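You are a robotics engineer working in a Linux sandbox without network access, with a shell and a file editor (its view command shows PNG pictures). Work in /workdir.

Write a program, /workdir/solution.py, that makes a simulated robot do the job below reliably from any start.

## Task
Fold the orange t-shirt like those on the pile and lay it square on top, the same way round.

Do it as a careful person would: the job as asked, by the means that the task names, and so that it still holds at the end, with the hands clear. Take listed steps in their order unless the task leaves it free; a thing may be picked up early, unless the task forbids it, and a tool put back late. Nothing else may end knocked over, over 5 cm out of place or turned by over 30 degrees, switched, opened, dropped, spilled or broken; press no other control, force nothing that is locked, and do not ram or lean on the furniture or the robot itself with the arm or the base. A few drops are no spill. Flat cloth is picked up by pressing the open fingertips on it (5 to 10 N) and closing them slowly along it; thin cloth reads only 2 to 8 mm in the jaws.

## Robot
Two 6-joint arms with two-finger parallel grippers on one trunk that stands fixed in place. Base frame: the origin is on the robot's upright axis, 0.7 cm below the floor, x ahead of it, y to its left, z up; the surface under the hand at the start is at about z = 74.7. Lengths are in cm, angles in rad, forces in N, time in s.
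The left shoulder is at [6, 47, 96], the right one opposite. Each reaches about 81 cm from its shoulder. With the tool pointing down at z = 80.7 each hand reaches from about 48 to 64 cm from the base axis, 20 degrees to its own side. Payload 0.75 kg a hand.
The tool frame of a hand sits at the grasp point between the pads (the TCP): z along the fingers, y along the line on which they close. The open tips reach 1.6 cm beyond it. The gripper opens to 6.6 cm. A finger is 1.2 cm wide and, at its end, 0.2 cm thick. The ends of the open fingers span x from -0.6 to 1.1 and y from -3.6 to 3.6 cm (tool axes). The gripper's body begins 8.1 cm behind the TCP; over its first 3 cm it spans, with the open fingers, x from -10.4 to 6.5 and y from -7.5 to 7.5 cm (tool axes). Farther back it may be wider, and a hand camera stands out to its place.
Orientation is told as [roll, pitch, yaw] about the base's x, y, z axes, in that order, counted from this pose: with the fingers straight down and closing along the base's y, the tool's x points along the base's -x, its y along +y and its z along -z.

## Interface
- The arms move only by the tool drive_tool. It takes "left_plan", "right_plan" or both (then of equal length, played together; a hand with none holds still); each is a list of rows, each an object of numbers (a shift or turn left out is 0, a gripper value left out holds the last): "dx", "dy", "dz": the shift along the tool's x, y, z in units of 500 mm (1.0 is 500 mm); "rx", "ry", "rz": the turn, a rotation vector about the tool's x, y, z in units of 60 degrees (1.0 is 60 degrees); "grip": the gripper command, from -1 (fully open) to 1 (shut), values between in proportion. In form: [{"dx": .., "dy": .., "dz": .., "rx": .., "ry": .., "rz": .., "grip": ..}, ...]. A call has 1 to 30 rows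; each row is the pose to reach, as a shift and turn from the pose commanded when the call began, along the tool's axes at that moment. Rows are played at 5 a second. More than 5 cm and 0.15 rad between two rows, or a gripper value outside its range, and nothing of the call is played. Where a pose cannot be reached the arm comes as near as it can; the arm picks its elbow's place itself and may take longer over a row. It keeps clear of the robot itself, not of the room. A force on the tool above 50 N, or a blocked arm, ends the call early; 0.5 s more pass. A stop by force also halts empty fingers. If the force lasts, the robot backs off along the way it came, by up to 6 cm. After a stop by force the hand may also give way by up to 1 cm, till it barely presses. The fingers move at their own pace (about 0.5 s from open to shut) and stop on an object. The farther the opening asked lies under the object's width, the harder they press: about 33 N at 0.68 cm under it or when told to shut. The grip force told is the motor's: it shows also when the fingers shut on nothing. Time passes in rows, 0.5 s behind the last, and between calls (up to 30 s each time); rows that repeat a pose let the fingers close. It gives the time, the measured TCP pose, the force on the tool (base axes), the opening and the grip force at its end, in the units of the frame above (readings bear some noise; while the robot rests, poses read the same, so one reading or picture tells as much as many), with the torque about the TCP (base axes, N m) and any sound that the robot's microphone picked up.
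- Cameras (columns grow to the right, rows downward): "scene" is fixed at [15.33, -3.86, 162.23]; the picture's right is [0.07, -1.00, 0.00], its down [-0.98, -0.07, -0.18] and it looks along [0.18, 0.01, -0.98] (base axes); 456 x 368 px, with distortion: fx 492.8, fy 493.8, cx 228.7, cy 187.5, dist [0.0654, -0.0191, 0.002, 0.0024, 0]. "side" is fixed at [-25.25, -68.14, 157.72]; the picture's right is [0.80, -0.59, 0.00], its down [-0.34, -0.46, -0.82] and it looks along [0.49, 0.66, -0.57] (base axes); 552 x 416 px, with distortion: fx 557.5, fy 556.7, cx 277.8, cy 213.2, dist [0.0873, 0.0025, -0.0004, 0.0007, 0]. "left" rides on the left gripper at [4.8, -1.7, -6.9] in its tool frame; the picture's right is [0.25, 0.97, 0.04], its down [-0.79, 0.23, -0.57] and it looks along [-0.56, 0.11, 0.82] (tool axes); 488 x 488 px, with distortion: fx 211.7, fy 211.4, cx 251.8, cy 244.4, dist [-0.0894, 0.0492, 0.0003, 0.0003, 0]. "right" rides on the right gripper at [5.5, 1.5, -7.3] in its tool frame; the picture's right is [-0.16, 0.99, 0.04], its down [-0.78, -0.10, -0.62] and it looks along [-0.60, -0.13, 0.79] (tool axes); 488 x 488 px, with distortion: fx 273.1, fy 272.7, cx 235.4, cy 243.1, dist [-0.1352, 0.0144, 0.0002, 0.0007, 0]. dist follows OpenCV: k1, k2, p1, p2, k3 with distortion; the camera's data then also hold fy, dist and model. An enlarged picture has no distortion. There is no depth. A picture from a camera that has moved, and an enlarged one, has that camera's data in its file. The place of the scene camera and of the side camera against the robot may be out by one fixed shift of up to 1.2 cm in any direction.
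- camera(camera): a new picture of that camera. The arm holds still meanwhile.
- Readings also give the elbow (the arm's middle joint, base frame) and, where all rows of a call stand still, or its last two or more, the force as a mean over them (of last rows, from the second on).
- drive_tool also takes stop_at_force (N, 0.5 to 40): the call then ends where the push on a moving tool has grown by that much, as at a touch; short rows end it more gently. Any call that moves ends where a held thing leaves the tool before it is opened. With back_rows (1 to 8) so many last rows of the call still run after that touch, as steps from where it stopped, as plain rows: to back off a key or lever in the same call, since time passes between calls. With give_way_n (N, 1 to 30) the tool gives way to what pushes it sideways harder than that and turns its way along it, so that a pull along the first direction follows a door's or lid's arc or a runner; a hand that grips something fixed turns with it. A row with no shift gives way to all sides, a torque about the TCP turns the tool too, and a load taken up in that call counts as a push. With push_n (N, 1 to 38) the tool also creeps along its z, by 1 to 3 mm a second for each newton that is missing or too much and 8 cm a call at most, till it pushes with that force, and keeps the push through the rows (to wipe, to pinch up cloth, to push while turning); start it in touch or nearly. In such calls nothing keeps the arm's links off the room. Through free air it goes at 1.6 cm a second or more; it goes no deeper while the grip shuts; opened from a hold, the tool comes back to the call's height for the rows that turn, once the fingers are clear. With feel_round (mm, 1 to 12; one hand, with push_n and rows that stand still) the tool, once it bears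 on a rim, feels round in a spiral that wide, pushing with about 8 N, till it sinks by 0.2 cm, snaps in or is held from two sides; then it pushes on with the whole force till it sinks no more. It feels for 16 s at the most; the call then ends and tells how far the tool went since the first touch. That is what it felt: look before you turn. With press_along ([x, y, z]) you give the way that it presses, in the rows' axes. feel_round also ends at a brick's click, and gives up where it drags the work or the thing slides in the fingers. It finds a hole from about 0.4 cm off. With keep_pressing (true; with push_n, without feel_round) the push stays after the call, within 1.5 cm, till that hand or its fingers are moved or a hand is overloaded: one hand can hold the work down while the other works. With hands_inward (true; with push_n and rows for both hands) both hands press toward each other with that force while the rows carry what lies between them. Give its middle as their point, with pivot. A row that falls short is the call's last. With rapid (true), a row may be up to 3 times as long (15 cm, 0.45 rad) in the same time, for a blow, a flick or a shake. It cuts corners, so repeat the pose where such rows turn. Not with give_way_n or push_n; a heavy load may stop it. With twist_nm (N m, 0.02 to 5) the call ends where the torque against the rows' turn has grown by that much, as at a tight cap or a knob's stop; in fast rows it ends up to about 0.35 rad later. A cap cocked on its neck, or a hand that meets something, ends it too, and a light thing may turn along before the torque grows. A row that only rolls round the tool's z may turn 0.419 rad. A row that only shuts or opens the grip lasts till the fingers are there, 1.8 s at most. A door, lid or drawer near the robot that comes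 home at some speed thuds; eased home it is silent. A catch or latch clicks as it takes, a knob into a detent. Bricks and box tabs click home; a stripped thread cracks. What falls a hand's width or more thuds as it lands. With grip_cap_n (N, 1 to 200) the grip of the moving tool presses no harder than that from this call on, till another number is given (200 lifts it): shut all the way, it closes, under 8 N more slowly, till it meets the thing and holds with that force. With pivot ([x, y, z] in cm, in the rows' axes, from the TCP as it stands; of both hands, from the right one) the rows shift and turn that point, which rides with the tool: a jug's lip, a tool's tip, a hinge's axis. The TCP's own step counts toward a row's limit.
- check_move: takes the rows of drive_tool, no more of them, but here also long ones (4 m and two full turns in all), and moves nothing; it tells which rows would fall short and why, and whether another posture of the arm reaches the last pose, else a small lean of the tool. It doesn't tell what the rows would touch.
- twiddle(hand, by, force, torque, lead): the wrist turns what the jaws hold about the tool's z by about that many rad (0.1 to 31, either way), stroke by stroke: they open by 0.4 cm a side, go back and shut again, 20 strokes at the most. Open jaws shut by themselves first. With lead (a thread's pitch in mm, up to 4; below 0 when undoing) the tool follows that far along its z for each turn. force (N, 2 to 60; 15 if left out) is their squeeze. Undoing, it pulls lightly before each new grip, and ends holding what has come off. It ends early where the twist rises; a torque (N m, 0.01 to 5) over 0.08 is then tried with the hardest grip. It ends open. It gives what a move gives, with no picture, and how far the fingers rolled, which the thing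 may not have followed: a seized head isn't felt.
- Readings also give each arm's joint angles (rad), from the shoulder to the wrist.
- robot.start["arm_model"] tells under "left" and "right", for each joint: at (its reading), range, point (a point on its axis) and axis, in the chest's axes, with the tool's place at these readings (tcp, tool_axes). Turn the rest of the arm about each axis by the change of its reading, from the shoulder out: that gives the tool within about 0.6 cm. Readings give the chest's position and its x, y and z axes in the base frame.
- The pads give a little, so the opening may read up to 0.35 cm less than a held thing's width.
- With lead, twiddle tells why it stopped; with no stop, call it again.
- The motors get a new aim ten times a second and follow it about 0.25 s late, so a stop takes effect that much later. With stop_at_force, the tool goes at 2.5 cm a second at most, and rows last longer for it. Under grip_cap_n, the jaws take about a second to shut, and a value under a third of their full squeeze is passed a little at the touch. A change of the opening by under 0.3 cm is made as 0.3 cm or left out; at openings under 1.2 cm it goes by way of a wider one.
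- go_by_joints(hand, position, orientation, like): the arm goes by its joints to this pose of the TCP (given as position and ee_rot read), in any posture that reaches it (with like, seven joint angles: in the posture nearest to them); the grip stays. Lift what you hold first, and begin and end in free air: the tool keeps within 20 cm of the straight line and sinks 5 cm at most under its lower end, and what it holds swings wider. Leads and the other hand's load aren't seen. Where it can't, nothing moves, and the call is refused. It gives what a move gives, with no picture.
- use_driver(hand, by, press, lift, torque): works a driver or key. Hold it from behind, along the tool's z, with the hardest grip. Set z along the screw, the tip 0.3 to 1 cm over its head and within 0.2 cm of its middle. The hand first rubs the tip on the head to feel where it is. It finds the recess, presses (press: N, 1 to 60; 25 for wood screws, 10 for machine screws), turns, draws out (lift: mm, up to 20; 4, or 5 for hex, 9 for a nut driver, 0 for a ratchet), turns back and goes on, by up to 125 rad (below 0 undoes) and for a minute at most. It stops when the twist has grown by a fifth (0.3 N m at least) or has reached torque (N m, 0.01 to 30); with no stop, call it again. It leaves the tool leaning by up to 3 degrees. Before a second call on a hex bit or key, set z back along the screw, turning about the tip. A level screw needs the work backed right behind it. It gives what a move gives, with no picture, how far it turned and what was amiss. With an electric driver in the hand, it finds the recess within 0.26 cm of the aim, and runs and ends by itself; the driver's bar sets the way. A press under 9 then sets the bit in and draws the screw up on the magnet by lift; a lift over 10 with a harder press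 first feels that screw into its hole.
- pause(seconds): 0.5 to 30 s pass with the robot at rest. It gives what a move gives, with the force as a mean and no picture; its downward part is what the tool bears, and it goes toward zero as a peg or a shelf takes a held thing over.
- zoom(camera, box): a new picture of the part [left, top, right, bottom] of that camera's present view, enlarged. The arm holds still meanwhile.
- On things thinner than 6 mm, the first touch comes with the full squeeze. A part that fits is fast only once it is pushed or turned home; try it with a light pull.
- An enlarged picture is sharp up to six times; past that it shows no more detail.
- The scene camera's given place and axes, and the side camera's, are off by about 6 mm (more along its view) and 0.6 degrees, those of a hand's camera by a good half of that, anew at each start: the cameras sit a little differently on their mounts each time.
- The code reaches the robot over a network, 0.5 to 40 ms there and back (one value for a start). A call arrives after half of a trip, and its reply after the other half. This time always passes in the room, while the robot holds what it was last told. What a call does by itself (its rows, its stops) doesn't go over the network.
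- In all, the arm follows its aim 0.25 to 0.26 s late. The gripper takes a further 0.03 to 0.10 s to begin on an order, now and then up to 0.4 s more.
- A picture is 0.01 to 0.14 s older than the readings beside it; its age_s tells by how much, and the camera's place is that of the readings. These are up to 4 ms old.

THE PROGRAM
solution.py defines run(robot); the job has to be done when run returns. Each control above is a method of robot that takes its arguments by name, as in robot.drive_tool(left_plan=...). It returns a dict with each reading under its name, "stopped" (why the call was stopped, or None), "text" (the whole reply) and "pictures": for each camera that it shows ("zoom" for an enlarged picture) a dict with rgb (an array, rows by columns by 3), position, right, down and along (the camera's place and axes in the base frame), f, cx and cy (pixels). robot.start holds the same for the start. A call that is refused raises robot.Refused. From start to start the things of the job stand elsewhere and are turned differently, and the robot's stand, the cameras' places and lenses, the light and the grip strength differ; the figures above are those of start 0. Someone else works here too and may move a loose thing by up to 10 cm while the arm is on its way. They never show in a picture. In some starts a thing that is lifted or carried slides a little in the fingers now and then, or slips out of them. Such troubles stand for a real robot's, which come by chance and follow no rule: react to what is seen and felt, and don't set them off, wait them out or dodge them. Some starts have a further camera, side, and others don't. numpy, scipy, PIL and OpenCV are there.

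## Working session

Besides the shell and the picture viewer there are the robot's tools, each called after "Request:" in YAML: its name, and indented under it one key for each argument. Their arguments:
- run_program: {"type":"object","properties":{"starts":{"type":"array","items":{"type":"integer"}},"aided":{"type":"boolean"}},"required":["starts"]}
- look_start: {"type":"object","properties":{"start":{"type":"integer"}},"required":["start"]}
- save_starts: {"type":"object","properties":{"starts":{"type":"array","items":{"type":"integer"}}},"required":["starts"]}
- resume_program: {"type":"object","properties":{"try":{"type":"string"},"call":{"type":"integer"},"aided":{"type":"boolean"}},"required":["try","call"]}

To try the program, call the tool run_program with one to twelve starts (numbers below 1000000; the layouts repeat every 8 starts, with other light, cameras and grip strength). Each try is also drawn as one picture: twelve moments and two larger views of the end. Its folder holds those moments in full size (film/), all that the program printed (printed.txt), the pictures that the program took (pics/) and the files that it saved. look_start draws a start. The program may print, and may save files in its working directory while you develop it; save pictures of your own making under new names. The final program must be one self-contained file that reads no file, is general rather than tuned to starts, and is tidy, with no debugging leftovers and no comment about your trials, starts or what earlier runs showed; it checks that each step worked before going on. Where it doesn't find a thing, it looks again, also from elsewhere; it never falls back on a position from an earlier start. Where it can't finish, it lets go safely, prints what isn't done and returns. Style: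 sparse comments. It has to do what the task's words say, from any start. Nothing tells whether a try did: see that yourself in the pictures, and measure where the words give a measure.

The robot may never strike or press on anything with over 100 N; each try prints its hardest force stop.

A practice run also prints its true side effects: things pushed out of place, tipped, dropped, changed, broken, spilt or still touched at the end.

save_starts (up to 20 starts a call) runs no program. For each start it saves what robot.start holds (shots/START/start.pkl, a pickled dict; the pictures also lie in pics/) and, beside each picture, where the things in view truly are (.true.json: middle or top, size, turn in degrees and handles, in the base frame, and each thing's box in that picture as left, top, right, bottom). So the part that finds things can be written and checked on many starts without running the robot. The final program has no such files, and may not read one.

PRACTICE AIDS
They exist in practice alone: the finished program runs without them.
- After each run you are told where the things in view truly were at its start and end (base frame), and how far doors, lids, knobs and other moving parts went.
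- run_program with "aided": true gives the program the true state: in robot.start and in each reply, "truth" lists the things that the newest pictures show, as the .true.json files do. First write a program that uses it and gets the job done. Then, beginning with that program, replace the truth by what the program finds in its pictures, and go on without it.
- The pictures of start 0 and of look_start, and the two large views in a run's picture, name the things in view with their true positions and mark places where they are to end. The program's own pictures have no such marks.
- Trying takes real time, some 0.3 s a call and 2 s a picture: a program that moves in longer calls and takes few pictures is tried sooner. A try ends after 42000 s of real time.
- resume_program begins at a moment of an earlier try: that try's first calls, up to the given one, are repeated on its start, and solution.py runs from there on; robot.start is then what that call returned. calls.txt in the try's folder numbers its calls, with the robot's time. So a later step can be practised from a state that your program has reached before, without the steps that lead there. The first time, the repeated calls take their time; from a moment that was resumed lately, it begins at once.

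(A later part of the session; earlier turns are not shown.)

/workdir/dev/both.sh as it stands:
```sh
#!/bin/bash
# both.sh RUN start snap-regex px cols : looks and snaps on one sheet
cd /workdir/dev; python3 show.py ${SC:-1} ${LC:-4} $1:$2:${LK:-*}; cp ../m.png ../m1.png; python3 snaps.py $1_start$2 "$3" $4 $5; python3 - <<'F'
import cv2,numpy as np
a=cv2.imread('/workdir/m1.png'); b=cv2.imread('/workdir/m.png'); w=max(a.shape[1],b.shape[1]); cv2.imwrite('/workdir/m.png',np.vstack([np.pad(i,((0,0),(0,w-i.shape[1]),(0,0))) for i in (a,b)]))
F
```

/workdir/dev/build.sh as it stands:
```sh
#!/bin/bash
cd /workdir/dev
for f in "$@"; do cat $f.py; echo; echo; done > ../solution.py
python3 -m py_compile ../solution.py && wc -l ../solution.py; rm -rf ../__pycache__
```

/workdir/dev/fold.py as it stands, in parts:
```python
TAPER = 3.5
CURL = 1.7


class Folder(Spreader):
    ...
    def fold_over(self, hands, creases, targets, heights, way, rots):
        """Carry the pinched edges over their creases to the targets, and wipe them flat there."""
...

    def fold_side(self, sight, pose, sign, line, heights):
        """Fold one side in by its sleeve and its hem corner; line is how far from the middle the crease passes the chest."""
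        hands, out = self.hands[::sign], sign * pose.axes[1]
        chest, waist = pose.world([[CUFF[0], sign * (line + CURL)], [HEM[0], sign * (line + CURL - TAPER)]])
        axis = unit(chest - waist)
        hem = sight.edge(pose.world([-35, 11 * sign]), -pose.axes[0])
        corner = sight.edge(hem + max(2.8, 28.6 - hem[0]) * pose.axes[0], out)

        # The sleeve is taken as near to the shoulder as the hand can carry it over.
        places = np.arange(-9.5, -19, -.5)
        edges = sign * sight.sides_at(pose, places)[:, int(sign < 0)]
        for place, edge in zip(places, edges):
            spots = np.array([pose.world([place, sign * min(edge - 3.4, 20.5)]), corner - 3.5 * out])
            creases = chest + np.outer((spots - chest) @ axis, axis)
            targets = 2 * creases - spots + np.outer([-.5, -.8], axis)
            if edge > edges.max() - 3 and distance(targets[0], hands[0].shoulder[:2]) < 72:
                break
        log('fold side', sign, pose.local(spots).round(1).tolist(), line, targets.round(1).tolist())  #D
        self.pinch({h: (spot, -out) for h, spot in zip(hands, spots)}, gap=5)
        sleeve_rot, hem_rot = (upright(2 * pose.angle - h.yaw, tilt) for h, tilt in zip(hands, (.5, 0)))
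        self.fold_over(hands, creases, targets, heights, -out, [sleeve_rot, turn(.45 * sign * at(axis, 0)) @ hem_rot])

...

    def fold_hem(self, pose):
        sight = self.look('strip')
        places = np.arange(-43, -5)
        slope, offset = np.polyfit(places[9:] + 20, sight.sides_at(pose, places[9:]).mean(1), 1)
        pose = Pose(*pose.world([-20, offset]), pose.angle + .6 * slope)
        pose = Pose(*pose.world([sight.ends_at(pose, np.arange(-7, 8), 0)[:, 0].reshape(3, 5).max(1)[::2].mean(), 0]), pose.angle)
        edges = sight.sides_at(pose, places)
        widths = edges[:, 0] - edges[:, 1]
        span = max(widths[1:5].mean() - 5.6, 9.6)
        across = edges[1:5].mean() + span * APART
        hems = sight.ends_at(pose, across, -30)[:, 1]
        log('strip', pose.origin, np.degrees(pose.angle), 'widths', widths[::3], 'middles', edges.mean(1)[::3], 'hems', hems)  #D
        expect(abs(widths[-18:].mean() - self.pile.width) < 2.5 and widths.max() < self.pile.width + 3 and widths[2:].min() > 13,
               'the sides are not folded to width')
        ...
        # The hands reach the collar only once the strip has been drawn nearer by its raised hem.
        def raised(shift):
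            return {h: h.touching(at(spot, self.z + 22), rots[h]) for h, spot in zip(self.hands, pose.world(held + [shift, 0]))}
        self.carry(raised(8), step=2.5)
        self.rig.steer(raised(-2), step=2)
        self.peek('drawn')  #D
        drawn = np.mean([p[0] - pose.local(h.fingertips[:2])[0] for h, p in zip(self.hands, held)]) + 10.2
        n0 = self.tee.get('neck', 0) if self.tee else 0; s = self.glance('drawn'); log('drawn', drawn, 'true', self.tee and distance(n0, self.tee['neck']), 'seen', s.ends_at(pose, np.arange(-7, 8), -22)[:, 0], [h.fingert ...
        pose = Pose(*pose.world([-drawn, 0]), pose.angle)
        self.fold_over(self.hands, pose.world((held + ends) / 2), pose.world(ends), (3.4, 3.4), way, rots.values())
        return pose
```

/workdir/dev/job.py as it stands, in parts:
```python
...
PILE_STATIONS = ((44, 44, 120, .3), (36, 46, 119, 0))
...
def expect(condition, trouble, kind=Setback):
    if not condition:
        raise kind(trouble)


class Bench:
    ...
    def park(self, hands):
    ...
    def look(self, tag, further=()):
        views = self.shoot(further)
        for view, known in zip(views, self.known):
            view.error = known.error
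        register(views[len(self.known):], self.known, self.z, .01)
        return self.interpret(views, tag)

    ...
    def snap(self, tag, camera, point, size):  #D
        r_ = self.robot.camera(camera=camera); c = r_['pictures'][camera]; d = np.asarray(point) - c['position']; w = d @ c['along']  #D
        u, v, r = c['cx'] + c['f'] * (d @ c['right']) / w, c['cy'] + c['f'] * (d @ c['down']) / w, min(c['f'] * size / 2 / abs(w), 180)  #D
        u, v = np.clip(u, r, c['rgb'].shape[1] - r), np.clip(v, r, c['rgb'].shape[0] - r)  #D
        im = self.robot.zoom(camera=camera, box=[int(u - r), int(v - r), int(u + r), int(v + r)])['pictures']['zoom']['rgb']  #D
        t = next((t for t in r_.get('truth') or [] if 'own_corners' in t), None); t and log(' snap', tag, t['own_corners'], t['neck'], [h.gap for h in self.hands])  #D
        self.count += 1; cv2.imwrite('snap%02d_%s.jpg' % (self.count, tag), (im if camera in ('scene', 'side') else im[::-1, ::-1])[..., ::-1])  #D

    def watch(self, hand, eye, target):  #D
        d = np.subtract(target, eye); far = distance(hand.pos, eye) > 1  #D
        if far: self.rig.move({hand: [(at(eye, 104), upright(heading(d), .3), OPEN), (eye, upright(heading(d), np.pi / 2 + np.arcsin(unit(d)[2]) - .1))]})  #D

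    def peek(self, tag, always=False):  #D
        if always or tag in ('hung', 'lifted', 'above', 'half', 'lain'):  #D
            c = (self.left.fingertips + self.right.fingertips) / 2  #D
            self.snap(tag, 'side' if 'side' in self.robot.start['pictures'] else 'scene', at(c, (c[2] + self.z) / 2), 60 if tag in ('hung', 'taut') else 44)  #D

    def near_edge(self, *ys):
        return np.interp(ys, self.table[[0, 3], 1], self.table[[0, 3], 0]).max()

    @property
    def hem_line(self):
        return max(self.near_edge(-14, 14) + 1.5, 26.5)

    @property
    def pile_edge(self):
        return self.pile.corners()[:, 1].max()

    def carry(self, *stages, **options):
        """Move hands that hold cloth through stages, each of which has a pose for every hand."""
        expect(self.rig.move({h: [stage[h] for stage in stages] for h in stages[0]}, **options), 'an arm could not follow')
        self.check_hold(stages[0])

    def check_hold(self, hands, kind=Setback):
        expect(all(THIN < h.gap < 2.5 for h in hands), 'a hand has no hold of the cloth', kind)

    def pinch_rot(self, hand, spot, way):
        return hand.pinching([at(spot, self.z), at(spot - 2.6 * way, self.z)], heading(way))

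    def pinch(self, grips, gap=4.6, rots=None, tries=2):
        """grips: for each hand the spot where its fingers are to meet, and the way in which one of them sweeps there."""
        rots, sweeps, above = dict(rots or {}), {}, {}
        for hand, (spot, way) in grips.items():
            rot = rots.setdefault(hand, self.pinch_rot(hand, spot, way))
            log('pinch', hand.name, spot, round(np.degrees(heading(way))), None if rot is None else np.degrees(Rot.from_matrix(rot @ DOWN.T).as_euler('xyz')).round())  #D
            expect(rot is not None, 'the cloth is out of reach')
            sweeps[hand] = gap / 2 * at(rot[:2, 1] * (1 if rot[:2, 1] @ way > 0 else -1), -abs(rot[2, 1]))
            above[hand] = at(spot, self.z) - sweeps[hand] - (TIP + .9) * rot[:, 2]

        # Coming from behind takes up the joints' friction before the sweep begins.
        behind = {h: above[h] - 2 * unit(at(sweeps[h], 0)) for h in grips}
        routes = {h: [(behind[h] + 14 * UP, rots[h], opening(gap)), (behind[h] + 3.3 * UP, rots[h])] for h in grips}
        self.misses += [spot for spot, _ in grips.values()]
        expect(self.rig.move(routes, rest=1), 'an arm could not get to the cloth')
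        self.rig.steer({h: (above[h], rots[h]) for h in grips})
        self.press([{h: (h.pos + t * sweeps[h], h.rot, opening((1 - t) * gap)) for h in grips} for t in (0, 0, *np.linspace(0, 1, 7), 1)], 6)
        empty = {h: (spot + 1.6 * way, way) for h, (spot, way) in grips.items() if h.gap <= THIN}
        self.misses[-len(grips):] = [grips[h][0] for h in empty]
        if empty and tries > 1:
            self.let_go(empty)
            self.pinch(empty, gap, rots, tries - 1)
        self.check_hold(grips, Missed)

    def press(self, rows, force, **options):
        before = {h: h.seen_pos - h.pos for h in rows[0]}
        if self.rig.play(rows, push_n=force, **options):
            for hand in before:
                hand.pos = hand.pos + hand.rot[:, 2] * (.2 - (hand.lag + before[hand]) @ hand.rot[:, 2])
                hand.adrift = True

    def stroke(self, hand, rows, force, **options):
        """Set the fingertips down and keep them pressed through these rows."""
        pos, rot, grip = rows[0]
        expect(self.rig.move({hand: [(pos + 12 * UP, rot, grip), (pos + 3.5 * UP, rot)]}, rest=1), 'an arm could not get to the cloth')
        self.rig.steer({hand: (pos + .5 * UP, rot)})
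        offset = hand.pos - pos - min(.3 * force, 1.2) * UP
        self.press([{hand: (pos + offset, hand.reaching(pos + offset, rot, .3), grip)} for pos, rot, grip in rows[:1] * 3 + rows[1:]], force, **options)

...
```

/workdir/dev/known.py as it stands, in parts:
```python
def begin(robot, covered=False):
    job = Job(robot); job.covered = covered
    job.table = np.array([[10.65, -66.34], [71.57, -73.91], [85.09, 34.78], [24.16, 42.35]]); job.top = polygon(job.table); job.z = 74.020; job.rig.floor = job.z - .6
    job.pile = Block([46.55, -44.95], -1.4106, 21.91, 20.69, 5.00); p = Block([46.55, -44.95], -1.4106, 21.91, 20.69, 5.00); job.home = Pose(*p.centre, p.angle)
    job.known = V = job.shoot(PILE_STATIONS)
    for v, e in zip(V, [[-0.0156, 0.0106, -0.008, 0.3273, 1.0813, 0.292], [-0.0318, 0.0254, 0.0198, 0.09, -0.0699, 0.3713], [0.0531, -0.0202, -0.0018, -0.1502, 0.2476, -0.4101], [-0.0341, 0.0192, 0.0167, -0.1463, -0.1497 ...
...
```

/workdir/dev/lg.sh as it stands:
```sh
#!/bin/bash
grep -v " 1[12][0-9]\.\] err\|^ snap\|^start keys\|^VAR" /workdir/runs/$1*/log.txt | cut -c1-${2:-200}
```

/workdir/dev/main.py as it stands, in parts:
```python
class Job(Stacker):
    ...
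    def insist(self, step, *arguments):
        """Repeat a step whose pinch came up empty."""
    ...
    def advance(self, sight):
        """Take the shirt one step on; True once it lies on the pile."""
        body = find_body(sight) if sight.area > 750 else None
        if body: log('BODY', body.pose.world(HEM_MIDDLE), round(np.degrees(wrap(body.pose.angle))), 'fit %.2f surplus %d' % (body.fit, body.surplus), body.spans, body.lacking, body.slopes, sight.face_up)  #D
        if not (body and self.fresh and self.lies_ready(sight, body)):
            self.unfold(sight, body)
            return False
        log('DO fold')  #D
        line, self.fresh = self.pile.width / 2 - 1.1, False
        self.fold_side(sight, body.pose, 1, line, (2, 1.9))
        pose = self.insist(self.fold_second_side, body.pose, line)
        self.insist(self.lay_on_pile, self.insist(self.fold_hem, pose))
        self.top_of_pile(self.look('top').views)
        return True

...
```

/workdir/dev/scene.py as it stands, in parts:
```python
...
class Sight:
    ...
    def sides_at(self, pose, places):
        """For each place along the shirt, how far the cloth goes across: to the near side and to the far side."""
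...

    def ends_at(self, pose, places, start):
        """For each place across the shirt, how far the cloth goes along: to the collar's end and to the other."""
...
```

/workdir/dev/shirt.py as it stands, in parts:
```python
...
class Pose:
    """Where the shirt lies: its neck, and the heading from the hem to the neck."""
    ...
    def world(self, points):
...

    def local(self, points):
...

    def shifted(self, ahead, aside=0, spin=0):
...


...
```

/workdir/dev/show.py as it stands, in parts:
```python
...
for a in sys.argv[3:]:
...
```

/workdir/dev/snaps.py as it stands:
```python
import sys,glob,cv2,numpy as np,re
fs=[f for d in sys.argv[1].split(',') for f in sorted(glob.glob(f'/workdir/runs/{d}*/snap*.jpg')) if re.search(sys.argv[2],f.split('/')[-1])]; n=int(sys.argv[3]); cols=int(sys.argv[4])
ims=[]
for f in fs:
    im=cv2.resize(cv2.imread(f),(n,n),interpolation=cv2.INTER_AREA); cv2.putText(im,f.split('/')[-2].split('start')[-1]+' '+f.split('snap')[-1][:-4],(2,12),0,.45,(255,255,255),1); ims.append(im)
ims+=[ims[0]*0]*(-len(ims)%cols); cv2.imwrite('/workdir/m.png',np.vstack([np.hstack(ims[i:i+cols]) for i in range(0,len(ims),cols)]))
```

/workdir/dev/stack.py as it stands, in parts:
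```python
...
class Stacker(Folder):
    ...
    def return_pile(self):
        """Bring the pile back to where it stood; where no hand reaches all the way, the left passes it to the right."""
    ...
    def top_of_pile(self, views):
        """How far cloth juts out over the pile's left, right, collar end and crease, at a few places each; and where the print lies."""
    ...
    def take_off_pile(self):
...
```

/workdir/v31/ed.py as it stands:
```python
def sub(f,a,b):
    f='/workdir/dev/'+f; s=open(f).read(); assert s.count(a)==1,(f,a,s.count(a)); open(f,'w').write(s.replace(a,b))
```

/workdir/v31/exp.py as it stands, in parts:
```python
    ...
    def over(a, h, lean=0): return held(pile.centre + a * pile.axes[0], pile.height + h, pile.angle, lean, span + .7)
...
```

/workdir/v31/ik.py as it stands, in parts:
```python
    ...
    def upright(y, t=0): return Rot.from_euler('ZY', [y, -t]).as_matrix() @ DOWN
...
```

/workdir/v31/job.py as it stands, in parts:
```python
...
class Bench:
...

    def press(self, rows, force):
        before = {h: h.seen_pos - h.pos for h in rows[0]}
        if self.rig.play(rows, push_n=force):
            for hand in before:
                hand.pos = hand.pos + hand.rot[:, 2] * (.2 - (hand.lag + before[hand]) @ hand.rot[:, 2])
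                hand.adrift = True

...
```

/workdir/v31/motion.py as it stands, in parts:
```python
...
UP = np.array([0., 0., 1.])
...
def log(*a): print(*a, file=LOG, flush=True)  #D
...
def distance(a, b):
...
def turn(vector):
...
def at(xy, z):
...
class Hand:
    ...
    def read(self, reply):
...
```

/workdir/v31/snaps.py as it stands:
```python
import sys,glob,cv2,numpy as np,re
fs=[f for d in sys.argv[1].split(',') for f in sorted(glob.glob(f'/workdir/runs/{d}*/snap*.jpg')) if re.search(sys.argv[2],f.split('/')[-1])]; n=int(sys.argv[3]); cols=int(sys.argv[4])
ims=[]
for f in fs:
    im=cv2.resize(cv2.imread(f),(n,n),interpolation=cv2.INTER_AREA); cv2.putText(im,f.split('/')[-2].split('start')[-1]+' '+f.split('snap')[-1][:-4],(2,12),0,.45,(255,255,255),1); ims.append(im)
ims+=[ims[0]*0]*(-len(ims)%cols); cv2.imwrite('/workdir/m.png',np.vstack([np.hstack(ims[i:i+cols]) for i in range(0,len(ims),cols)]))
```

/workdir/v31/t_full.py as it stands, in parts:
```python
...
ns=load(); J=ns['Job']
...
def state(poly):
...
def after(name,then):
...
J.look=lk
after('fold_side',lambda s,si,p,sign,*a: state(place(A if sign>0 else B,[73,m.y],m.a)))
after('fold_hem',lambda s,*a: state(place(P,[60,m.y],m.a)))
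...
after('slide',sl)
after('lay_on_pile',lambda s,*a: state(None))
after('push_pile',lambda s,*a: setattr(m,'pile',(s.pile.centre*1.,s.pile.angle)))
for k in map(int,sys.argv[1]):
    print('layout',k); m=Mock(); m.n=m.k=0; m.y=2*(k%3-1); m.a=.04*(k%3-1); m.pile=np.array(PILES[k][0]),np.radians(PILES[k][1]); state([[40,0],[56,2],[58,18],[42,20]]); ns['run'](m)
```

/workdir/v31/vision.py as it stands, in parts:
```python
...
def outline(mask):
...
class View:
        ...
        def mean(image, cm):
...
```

View /workdir/m.png

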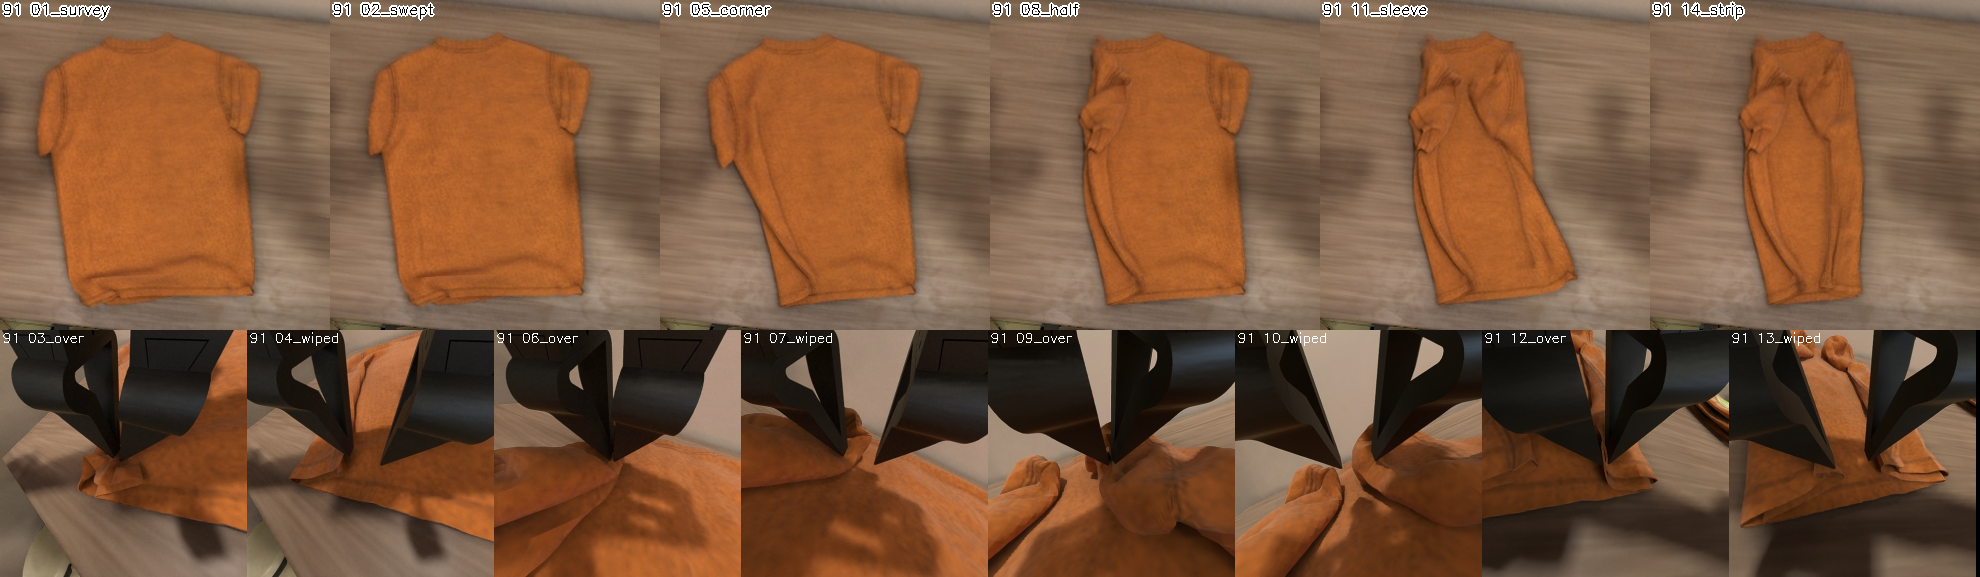

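```bash
cd /workdir/dev; python3 - <<'E'
from ed import sub
s=open('fold.py').read()
a=s.index('    def fold_side('); b=s.index('    def fold_hem(')
s=s[:a]+'''    @property
    def fold_line(self):
        return self.pile.width / 2 - .35

    def fold_sleeve(self, hand, sight, pose, height):
        """Fold a side in by its sleeve, taken as near to the shoulder as the hand can carry it over."""
        way, line = -hand.side * pose.axes[1], self.fold_line
        places = np.arange(-12.5, -19, -.5)
        edges = abs(sight.sides_at(pose, places)[:, self.hands.index(hand)])
        for place, edge in zip(places, edges):
            flap = min(edge - 3.2, 20.5) - line
            spot, crease, target = (pose.world([[place - .5 * i, hand.side * (line + (1 - i) * flap)]]) for i in range(3))
            if edge > edges.max() - 3 and distance(target[0], hand.shoulder[:2]) < 72:
                break
        log('sleeve', hand.side, pose.local(spot), line, target)  #D
        self.pinch({hand: (spot[0], way)}, gap=5)
        self.fold_over([hand], crease, target, height, way, [upright(2 * pose.angle - hand.yaw, .5)])
        self.park([hand])

    def fold_corners(self, pose):
        """With the sleeves folded in, let the hem corners follow."""
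        sight, line = self.look('half'), self.fold_line - TAPER
        edges = abs(sight.sides_at(pose, range(-19, -5)))
        log('half', edges.T[:, ::2].round(1).tolist(), line + TAPER)  #D
        expect(abs(np.median(edges, 0) - self.fold_line).max() < 2.2, 'a sleeve is not folded in')
        ring, hem = pose.local(outline(sight.mask)), sight.ends_at(pose, (7, -7), -35)[:, 1]
        for hand, end in zip(self.hands, hem):
            way = -hand.side * pose.axes[1]
            tip = ring[np.argmax(ring @ [-.8, hand.side])] * [1, hand.side]
            if tip[1] < line + 3:
                continue
            held = tip + [1.9, -2.8]
            spot, target = (pose.world([[a, hand.side * c]]) for a, c in (held, (end + 2.8, 2 * line - held[1])))
            log('corner', hand.side, pose.local(spot), pose.local(target))  #D
            self.pinch({hand: (spot[0], way)})
            self.fold_over([hand], (spot + target) / 2, target, 1.9, way, [turn(.45 * hand.side * at(pose.axes[0], 0)) @ upright(pose.angle)])
            self.park([hand])

'''+s[b:]
s=s.replace('''TAPER = 3.5
CURL = 1.7
''','''TAPER = 1
''')
s=s.replace("pose = Pose(*pose.world([-20, offset]), pose.angle + .6 * slope)","pose = pose.shifted(-20, offset, .6 * slope)")
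s=s.replace("pose = Pose(*pose.world([sight.ends_at(pose, np.arange(-7, 8), 0)[:, 0].reshape(3, 5).max(1)[::2].mean(), 0]), pose.angle)","pose = pose.shifted(sight.ends_at(pose, np.arange(-7, 8), 0)[:, 0].reshape(3, 5).max(1)[::2].mean())")
s=s.replace("pose = Pose(*pose.world([-drawn, 0]), pose.angle)","pose = pose.shifted(-drawn)")
open('fold.py','w').write(s)
sub('main.py','''        line, self.fresh = self.pile.width / 2 - 1.1, False
        self.fold_side(sight, body.pose, 1, line, (2, 1.9))
        pose = self.insist(self.fold_second_side, body.pose, line)
        self.insist(self.lay_on_pile, self.insist(self.fold_hem, pose))
''','''        self.fresh = False
        for hand, height in zip(self.hands, (2, 2.5)):
            self.fold_sleeve(hand, sight, body.pose, height)
        self.insist(self.fold_corners, body.pose)
        self.insist(self.lay_on_pile, self.insist(self.fold_hem, body.pose))
''')
sub('job.py','''    def press(self, rows, force, **options):''','''    def press(self, rows, force):''')
sub('job.py','push_n=force, **options)','push_n=force)')
sub('job.py','def stroke(self, hand, rows, force, **options)','def stroke(self, hand, rows, force)')
sub('job.py','rows[1:]], force, **options)','rows[1:]], force)')
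s=open('t_full.py').read()
a=s.index("after('fold_side'"); b=s.index("after('lay_on_pile'")
s=s[:a]+'''S=np.array([[0,9.5],[-20,9.5],[-44,17],[-46.6,10]]); S=np.vstack([S,S[::-1]*[1,-1]])
after('fold_sleeve',lambda s,*a: state(place(S,[73,m.y],m.a)))
after('fold_corners',lambda s,*a: state(place(B,[73,m.y],m.a)))
after('fold_hem',lambda s,*a: state(place(P,[60,m.y],m.a)))
def sl(self,hand,a,b,h,tw=0):
    if hand.side<0: m.pile=(b.origin-2*ns['unit'](b.origin-a.origin),b.angle)
    else: b=b.shifted(0,0,tw*.95); state(place(P,b.world([11.3,0]),b.angle))
after('slide',sl)
def mp(self,l):
    f1(self,l); m.j+=1; return (1,2*(k%3-1)) if m.j==1 else (0,0)
f1=J.misplacement; J.misplacement=mp
'''+s[b:]
s=s.replace('m.n=m.k=0','m.n=m.k=m.j=0')
open('t_full.py','w').write(s)
E
./build.sh motion vision scene shirt job unfold fold stack main; (time python3 t_full.py 125) 2>&1 | tail -30; grep "^push\|DONE\|FAIL\|SETB\|^home\|Error\|^overh" /tmp/mock/log.txt | cut -c1-200
```

```text
1500 ../solution.py
layout 1
layout 2
layout 5

real	2m22.025s
user	3m18.711s
sys	0m1.490s
overhang [[-0.1, -0.1, 0.0, 0.0], [-0.2, -0.2, -0.1, -0.1], [-0.3, -0.3, -0.3, -0.3], [1.0, 1.0, 1.0, 1.0]] lime [[-4.2, 0.2]]
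overhang [[-0.3, -0.3, -0.2, -0.2], [-0.6, -0.6, -0.7, -0.7], [-0.3, -0.3, -0.3, -0.3], [0.0, 0.0, 0.0, 0.0]] lime [[-4.2, 0.2], [-4.0, 1.5], [-4.0, -0.4]]
push [ 39.87 -11.5 ] 0 to [ 48.39 -26.38] -36 fingers [-6.97  9.17] -83 13 right 13
home [ 48.39 -26.38] -36.0203277485142
DONE
overhang [[0.0, 0.0, -0.1, 0.1], [-0.1, -0.1, -0.2, -0.2], [-0.4, -0.4, -0.4, -0.3], [0.9, 1.1, 1.1, 1.0]] lime [[-4.2, 0.2]]
overhang [[0.0, 0.0, -0.1, 0.1], [-0.1, -0.1, -0.2, -0.2], [-0.4, -0.4, -0.4, -0.3], [0.9, 1.1, 1.1, 1.0]] lime [[-4.2, 0.2]]
overhang [[-0.2, -0.2, -0.3, -0.3], [-0.7, -0.7, -0.6, -0.8], [-0.4, -0.4, -0.4, -0.3], [-0.1, 0.0, 0.1, 0.0]] lime [[-4.2, 0.2], [-3.9, 1.6], [-4.0, -0.4]]
push [ 39.93 -11.49] 0 to [ 41.77 -33.19] 41 fingers [0.78 9.66] -90 16 left 11
push [ 39.93 -11.49] 0 to [ 39.93 -22.5 ] 0 fingers [0.07 9.66] -90 9 left 9
push [ 39.77 -22.44] 0 to [ 41.77 -33.19] 41 fingers [-2.14  9.66] -90 9 right 9
home [ 41.77 -33.19] 41.02422175675934
DONE
overhang [[0.0, 0.0, 0.0, 0.0], [-0.1, -0.1, -0.1, -0.1], [-0.3, -0.2, -0.3, -0.3], [0.9, 0.9, 0.9, 0.9]] lime [[-4.2, 0.2]]
overhang [[0.0, 0.0, 0.0, 0.0], [-0.1, -0.1, -0.1, -0.1], [-0.3, -0.2, -0.3, -0.3], [0.9, 0.9, 0.9, 0.9]] lime [[-4.2, 0.2]]
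overhang [[-0.2, -0.2, -0.2, -0.2], [-0.7, -0.7, -0.7, -0.7], [-0.3, -0.2, -0.3, -0.3], [-0.1, -0.1, 0.0, -0.1]] lime [[-4.2, 0.2], [-3.9, 1.5], [-4.0, -0.4]]
push [ 39.77 -11.51] 0 to [ 53.78 -19.67] -2 fingers [-10.77   6.17] 0 12 right 12
home [ 53.78 -19.67] -1.94101085716911
DONE
```

```bash
cd /workdir/dev; cat > exp.py <<'E'
def main(robot):
    job, sight = begin(robot); L, R = job.hands; rig = job.rig; z = job.z
    job.hem_lays = 1
    job.advance(sight)
    job.snap('end', 'scene', at(job.pile.centre, z + 7), 32)
    job.park([R]); job.watch(L, (44, 20, 88), at(job.pile.centre, z + 6)); job.snap('end', 'left', at(job.pile.centre, z + 6), 32); job.park([L])
    job.return_pile()
    job.top_of_pile(job.look('top', PILE_STATIONS).views)
    job.snap('end', 'scene', at(job.pile.centre, z + 7), 32)
    job.peek = lambda tag: [job.snap(tag, c, R.fingertips - 4 * UP, 36) for c in ('scene', 'right')]
    job.take_off_pile()
E
./build.sh motion vision scene shirt job unfold fold stack main known shim exp
```

```text
1539 ../solution.py
```

Request:
resume_program:
  try: "041_start91"
  call: 197
  aided: true

```text
start 91: the program ran to its end; ended at 581 s after 390 calls; force stops 0; side effects: class tee is still touched; picture: runs/045_start91/film.png
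truly, at the start (base frame, cm): orange t-shirt middle [43.2, -4.3, 77.4], its own corners (two of the hem, then the upper outer ends) [[35.9, -6.6, 74.2], [41.8, -4.7, 75.2], [45.5, -12.7, 74.1], [37.5, 5.4, 74.1]], the middle of its top edge [54.5, -9.6, 74.7], 17% lying open; folded orange t-shirt middle [47.0, -44.6, 78.9]; folded orange t-shirt middle [46.4, -44.6, 76.9]
truly, at the end (base frame, cm): orange t-shirt middle [48.2, -44.5, 98.5], its own corners (two of the hem, then the upper outer ends) [[52.3, -48.8, 79.9], [50.8, -38.4, 79.3], [40.5, -41.4, 97.1], [49.2, -52.9, 97.6]], the middle of its top edge [46.2, -49.8, 107.0], 13% lying open; folded orange t-shirt middle [47.7, -45.3, 78.5]; folded orange t-shirt middle [47.1, -45.9, 76.6]
```

```bash
cd /workdir/dev; ./lg.sh 045 250 | grep -v "^  [lr] t\|^over " | head -90; grep push_n ../runs/045*/log.txt | cut -c1-120| tail -7; BOX=80,20,30,-28 SC=.9 LC=7 ./both.sh 045 91 'lifted|above|lain|end' 260 7
```

```text
pile [ 46.66 -45.05] -82 [21.81 20.84  4.74]
LOOK 1 survey area 1627 [[26.7, -15.9, 74.8], [25.1, 14.1, 74.4], [57.6, 17.0, 74.1], [67.0, -12.6, 75.9]] [72.3, 5.4, 74.3] 0.89 real 16
 slabs [[47.0, -44.6], [46.4, -44.6], [47.1, -45.1]]
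BODY [25.79  0.31] 5 fit 1.00 surplus 0 [19.9  20.77] [-1.78 -1.03] [2.47 3.5 ] False
DO fold
sleeve 1 [[-12.5  16.7]] 10.071468156051415 [[58.44  6.73]]
pinch left [58.24 20.03] -85 [ 0. -2.  5.]
sleeve -1 [[-12.5 -16.7]] 10.071468156051415 [[59.07 -0.12]]
pinch right [ 61.26 -13.24] 95 [ -0. -19.   5.]
LOOK 2 half area 1064 [[28.0, -12.0, 76.5], [26.6, 15.7, 74.2], [58.7, 11.5, 76.0], [63.1, 1.2, 77.0]] [72.4, 5.6, 74.3] 0.59 real 192
 slabs [[47.0, -44.6], [46.4, -44.6], [47.1, -45.1]]
half [[10.6, 10.4, 10.2, 10.2, 10.1, 9.9, 9.7], [9.8, 9.6, 9.5, 9.3, 9.1, 9.1, 8.8]] 10.071468156051415
corner 1 [[-42.26  12.93]] [[-43.5    5.21]]
pinch left [28.95 13.58] -85 [0. 0. 5.]
corner -1 [[-43.59 -11.67]] [[-43.4   -6.47]]
pinch right [ 29.84 -11.04] 95 [0. 0. 5.]
LOOK 3 strip area 933 [[29.0, -1.5, 75.4], [26.3, 5.5, 75.7], [58.6, 11.5, 76.0], [63.0, 1.1, 77.0]] [72.4, 5.6, 74.3] 0.53 real 333
 slabs [[47.0, -44.6], [46.4, -44.6], [47.1, -45.1]]
strip [73.56  5.05] 5.684232266708714 widths [18.9 19.6 21.2 21.5 21.5 21.4 21.  20.6 20.4 19.8 19.3 18.9 18.2] middles [ 0.65  0.5   0.   -0.15 -0.15 -0.    0.1  -0.    0.   -0.    0.05  0.05  0.1 ] hems [-48.6 -47.6]
pinch left [28.14  8.04] 6 [ 3. 13. 89.]
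pinch right [30.5  -5.64] 6 [ -3.  13. -78.]
LOOK 4 drawn area 598 [[27.4, -0.6, 92.5], [26.0, 5.8, 97.7], [47.0, 9.2, 76.1], [51.7, -1.1, 77.0]] [61.0, 3.6, 74.2] 0.39 real 408
 slabs [[47.0, -44.6], [46.4, -44.6], [47.1, -45.1]]
drawn 12.232201729076603 true 11.574541027617471 seen [-11.8 -11.4 -11.8 -12.1 -12.3 -12.3 -12.4 -12.3 -12.2 -12.3 -11.9 -11.7 -11.5 -12.3 -13.1] [np.float64(22.16971482367252), np.float64(22.07147723063639)]
pile [ 46.53 -44.86] -82 [21.81 20.61  5.17]
LOOK 5 packet area 468 [[54.7, 2.4, 74.6], [57.6, 8.0, 74.9], [47.3, 9.3, 75.9], [52.8, -0.2, 75.3]] [61.0, 3.7, 74.3] 0.28 real 491
 slabs [[47.0, -44.6], [46.4, -44.6], [47.1, -45.1]]
packet [48.85  1.48] 11.214298128641058 size 24.6 20.0 fill 0.95 [[11.9, 12.8, 12.2, 12.1, 12.5, 12.9, 13.5, 12.3], [-11.0, -11.4, -11.7, -12.0, -12.1, -11.9, -11.6, -11.3]] [[11.0, 10.8, 10.5, 10.1, 9.9, 9.8, 9.4, 9.3], [-10.8, -10.6, -10.4, -10.0, 
pile [ 40.66 -11.53] -7 [21.56 20.35  4.72]
LOOK 6 packet area 475 [[35.7, 16.7, 74.6], [31.4, 13.8, 74.6], [38.1, 6.4, 75.9], [39.3, 17.4, 75.0]] [30.2, 19.3, 74.3] 0.27 real 613
 slabs [[40.5, -11.1], [41.0, -11.9]]
packet [41.65 13.35] 155.19911258219435 size 24.7 20.4 fill 0.94 [[12.4, 12.0, 12.1, 12.6, 13.2, 14.2, 13.2, 11.2], [-11.8, -11.8, -11.8, -11.7, -11.5, -11.3, -10.9, -10.4]] [[11.8, 11.2, 10.5, 10.2, 9.6, 9.3, 8.7, 8.2], [-10.6, -10.6, -10.6, -10.2, 
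LOOK 7 packet area 484 [[35.7, 15.5, 74.6], [32.8, 11.9, 74.5], [39.3, 5.4, 75.9], [38.9, 16.8, 75.0]] [30.0, 17.6, 74.3] 0.27 real 675
 slabs [[40.5, -11.1], [41.0, -11.9]]
packet [41.84 13.03] 159.9669399488187 size 24.7 20.6 fill 0.96 [[13.0, 12.8, 12.4, 12.4, 12.8, 13.3, 13.7, 11.9], [-11.3, -11.5, -11.6, -11.6, -11.6, -11.3, -11.3, -11.1]] [[11.0, 10.6, 10.4, 10.0, 9.8, 9.5, 9.1, 8.8], [-11.3, -11.2, -11.2, -10.5, -
LOOK 8 packet area 486 [[35.1, 14.6, 74.6], [33.1, 10.4, 74.5], [40.9, 5.6, 75.9], [37.6, 16.5, 75.1]] [29.0, 15.2, 74.3] 0.27 real 736
 slabs [[40.5, -11.1], [41.0, -11.9]]
packet [41.47 13.64] 173.15008493142702 size 24.9 20.4 fill 0.95 [[12.6, 13.2, 12.5, 12.4, 12.6, 13.0, 13.7, 12.0], [-11.6, -11.8, -11.8, -11.8, -11.8, -11.5, -11.8, -11.7]] [[10.7, 10.6, 10.6, 10.2, 10.1, 9.8, 9.5, 9.2], [-11.1, -10.9, -10.9, -10.4,
pinch left [35.46 19.9 ] -7 [-9. 10. 75.]
pinch right [34.15  8.98] -7 [  9.  10. -88.]
tips [[0.0, 5.0], [-0.6, -4.3]]
LOOK 12 lain area 0 [[45.0, -11.8, 81.2], [36.5, -5.5, 79.1], [32.5, -14.7, 79.6], [41.7, -9.6, 81.0]] [44.0, -11.8, 81.7] 0.19 real 958
 slabs [[40.7, -11.1], [41.1, -11.9], [42.0, -11.5]]
overhang [[1.0, 0.8, -1.8, -5.2], [-0.4, -0.2, -0.3, -1.6], [-0.9, -0.6, -0.7, -5.7], [1.0, 1.6, 1.6, 1.7]] lime [[-3.7, 0.8]]
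LOOK 15 lain area 0 [[44.0, -11.8, 81.2], [36.5, -3.7, 79.3], [33.9, -17.0, 80.0], [40.2, -9.9, 81.4]] [43.0, -11.9, 81.8] 0.19 real 1101
 slabs [[40.6, -11.1], [41.0, -11.9], [42.0, -11.5]]
overhang [[0.3, 0.0, -3.7, -5.6], [0.2, 0.2, 0.4, -2.9], [-1.0, -0.6, -0.6, -7.0], [1.1, 0.4, 3.3, 3.3]] lime [[-5.5, 0.0]]
follow 0.6563829787234042 22.189811203530777 20.257932701077667 6.749580468025858
pile [ 39.14 -11.27] -8 [21.56 20.35  4.72]
LOOK 17 top area 0 [[43.2, -12.1, 80.4], [36.3, -3.7, 79.3], [33.7, -16.9, 80.2], [39.4, -9.8, 82.1]] [43.8, -11.8, 82.1] 0.21 real 1159
 slabs [[40.6, -11.1], [41.0, -11.9]]
 true [[-9.0, -9.6], [4.5, -7.7], [5.8, 8.1], [-13.0, 9.4]] pile [[-9.5, 8.7], [-8.5, -10.1], [9.9, -9.0], [11.0, 9.4]] neck [ 3.27 -0.24] thick 4.7
overhang [[0.2, 0.1, 0.5, 0.4], [-0.2, 0.2, 0.4, -1.1], [0.7, 1.0, 0.8, 0.7], [-0.9, 0.3, 0.3, 0.9]] lime [[-5.1, 0.1], [-5.5, -1.8], [-5.9, 1.5], [-6.1, 1.3]]
push [ 39.14 -11.27] -8 to [ 46.55 -44.95] -81 fingers [-8.66  8.09] -45 26 right 26
follow 0.7092469018112488 21.53371992767415 21.245588652358602 5.003963202825163
pile [ 47.38 -45.49] -79 [21.56 20.35  4.72]
LOOK 20 pushed area 0 [[47.1, -48.2, 80.2], [53.2, -39.5, 79.4], [39.8, -40.6, 80.2], [48.2, -44.1, 81.7]] [47.4, -48.9, 81.9] 0.21 real 1328
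 slabs [[47.7, -45.3], [47.1, -46.0], [47.9, -46.7]]
 true [[-10.2, -8.4], [4.6, -8.4], [6.7, 7.0], [-11.8, 9.8]] pile [[-8.5, -10.1], [10.1, -8.7], [10.7, 9.7], [-8.4, 8.7]] neck [ 3.47 -1.  ] thick 4.5
home [ 46.55 -44.95] -80.82142658115393
follow 0.6253934942287513 20.969138205393268 20.727834730237884 6.254711492267412
pile [ 46.93 -44.56] -79 [21.56 20.35  4.72]
LOOK 21 top area 0 [[47.1, -48.2, 80.2], [53.2, -39.5, 79.4], [39.8, -40.6, 80.2], [48.2, -44.1, 81.7]] [47.4, -48.9, 81.9] 0.21 real 1350
 slabs [[47.7, -45.3], [47.1, -46.0], [47.9, -46.7]]
 true [[-10.2, -8.3], [4.6, -8.4], [6.7, 7.0], [-11.8, 9.8]] pile [[-8.6, -10.1], [10.1, -8.8], [10.7, 9.7], [-8.3, 8.7]] neck [ 3.47 -1.  ] thick 4.5
overhang [[0.9, 1.3, 0.4, 0.5], [0.3, 0.6, 0.5, -0.3], [0.3, 0.7, 0.2, 0.1], [-0.4, 0.2, 1.0, -0.8]] lime [[-4.1, 2.0], [-4.6, 1.6], [-4.6, 1.4], [-6.4, 1.5]]
real 1499.7358076572418
  l t387.6 (59s) cmd [40.7 13.9 78.5] err [-0.1 -0.1 -2.5] F [-1.   1.8  6.1] gap 6.55 {'push_n': 3}
  r t398.2 (18s) cmd [39.6 -9.3 80.2] err [ 0.8 -1.3 -1.5] F [ -4.3 -10.6   6.7] gap 6.58 {'push_n': 4}
  l t419.7 (23s) cmd [42.  11.6 77.7] err [ 0.2  0.8 -1.3] F [-4.6  6.   6.7] gap 6.55 {'push_n': 4}
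  l t439.5 (23s) cmd [41.4 13.6 78. ] err [-0.1 -0.2 -1.5] F [ 5.  -6.   5.7] gap 6.55 {'push_n': 4}
  l t460.9 (23s) cmd [35.8 20.1 76.7] err [-0.5 -0.4 -0.9] F [-6.   1.9  9. ] gap 0.78 {'push_n': 6}
  r t460.9 (23s) cmd [34.4  9.4 77.6] err [-0.9  0.6 -2. ] F [-3.4 -3.9  6.2] gap 0.26 {'push_n': 6}
  r t576.5 (83s) cmd [ 47.  -44.6  82.5] err [ 0.1  0.2 -2.3] F [2.1 0.6 4.9] gap 0.20 {'push_n': 3}
13
```

View /workdir/m.png

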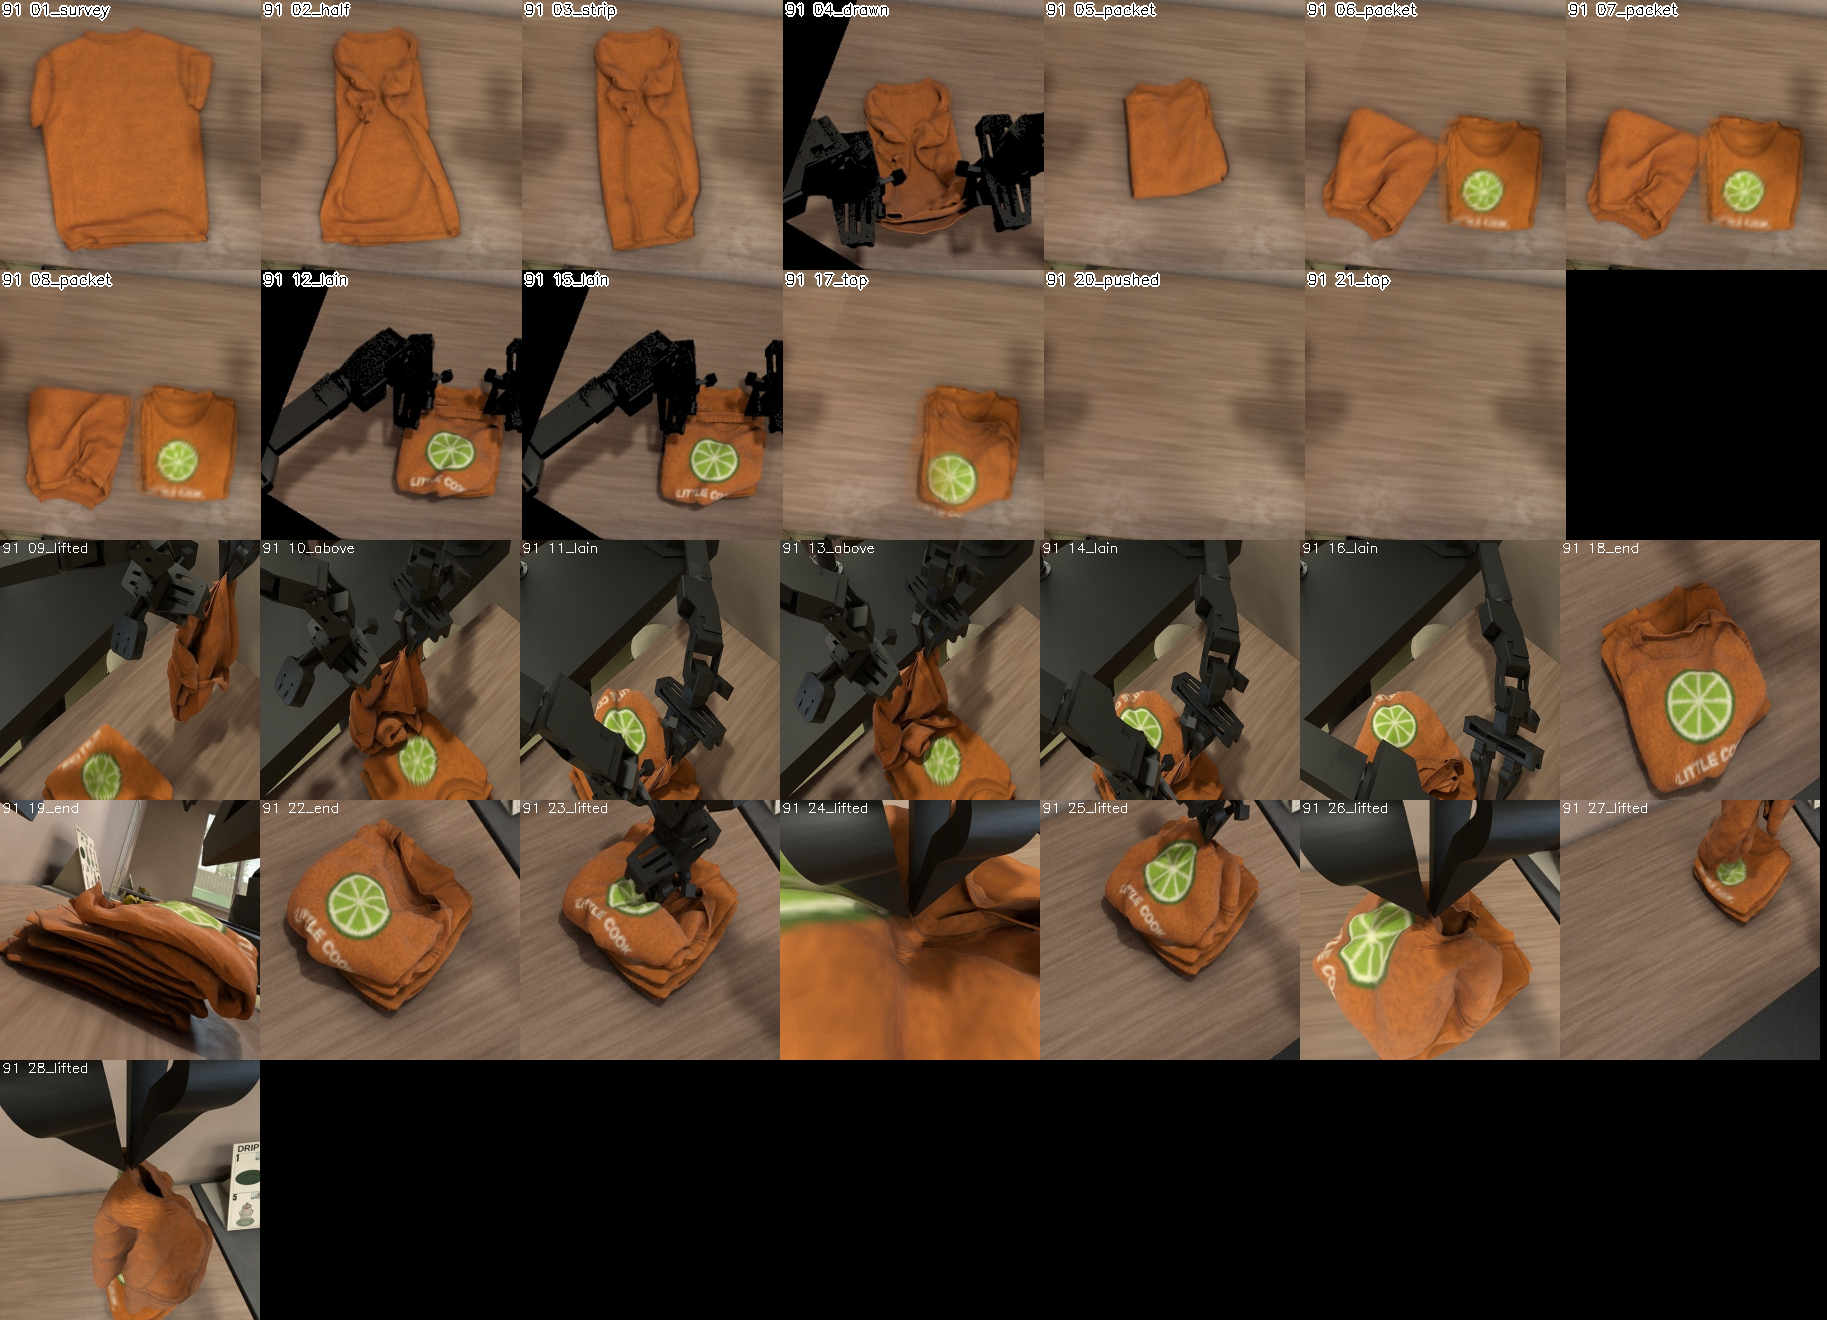

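```bash
cd /workdir/dev; python3 snaps.py 045 'snap(09|10|16|18)' 450 4; cp ../m.png ../m2.png; A=""; for k in 81 83 84 85 86 89 91 95; do for n in $(awk '/^LOOK/&&$3=="packet"{print $2}' ../runs/041_start$k/log.txt | head -2); do A="$A 041:$k:$n"; done; done; BOX=66,22,40,-16 python3 show.py .8 8 $A; python3 - <<'F'
import cv2,numpy as np
a=cv2.imread('/workdir/m2.png'); b=cv2.imread('/workdir/m.png'); w=max(a.shape[1],b.shape[1]); cv2.imwrite('/workdir/m.png',np.vstack([np.pad(i,((0,0),(0,w-i.shape[1]),(0,0))) for i in (a,b)]))
F
```

```text
16
```

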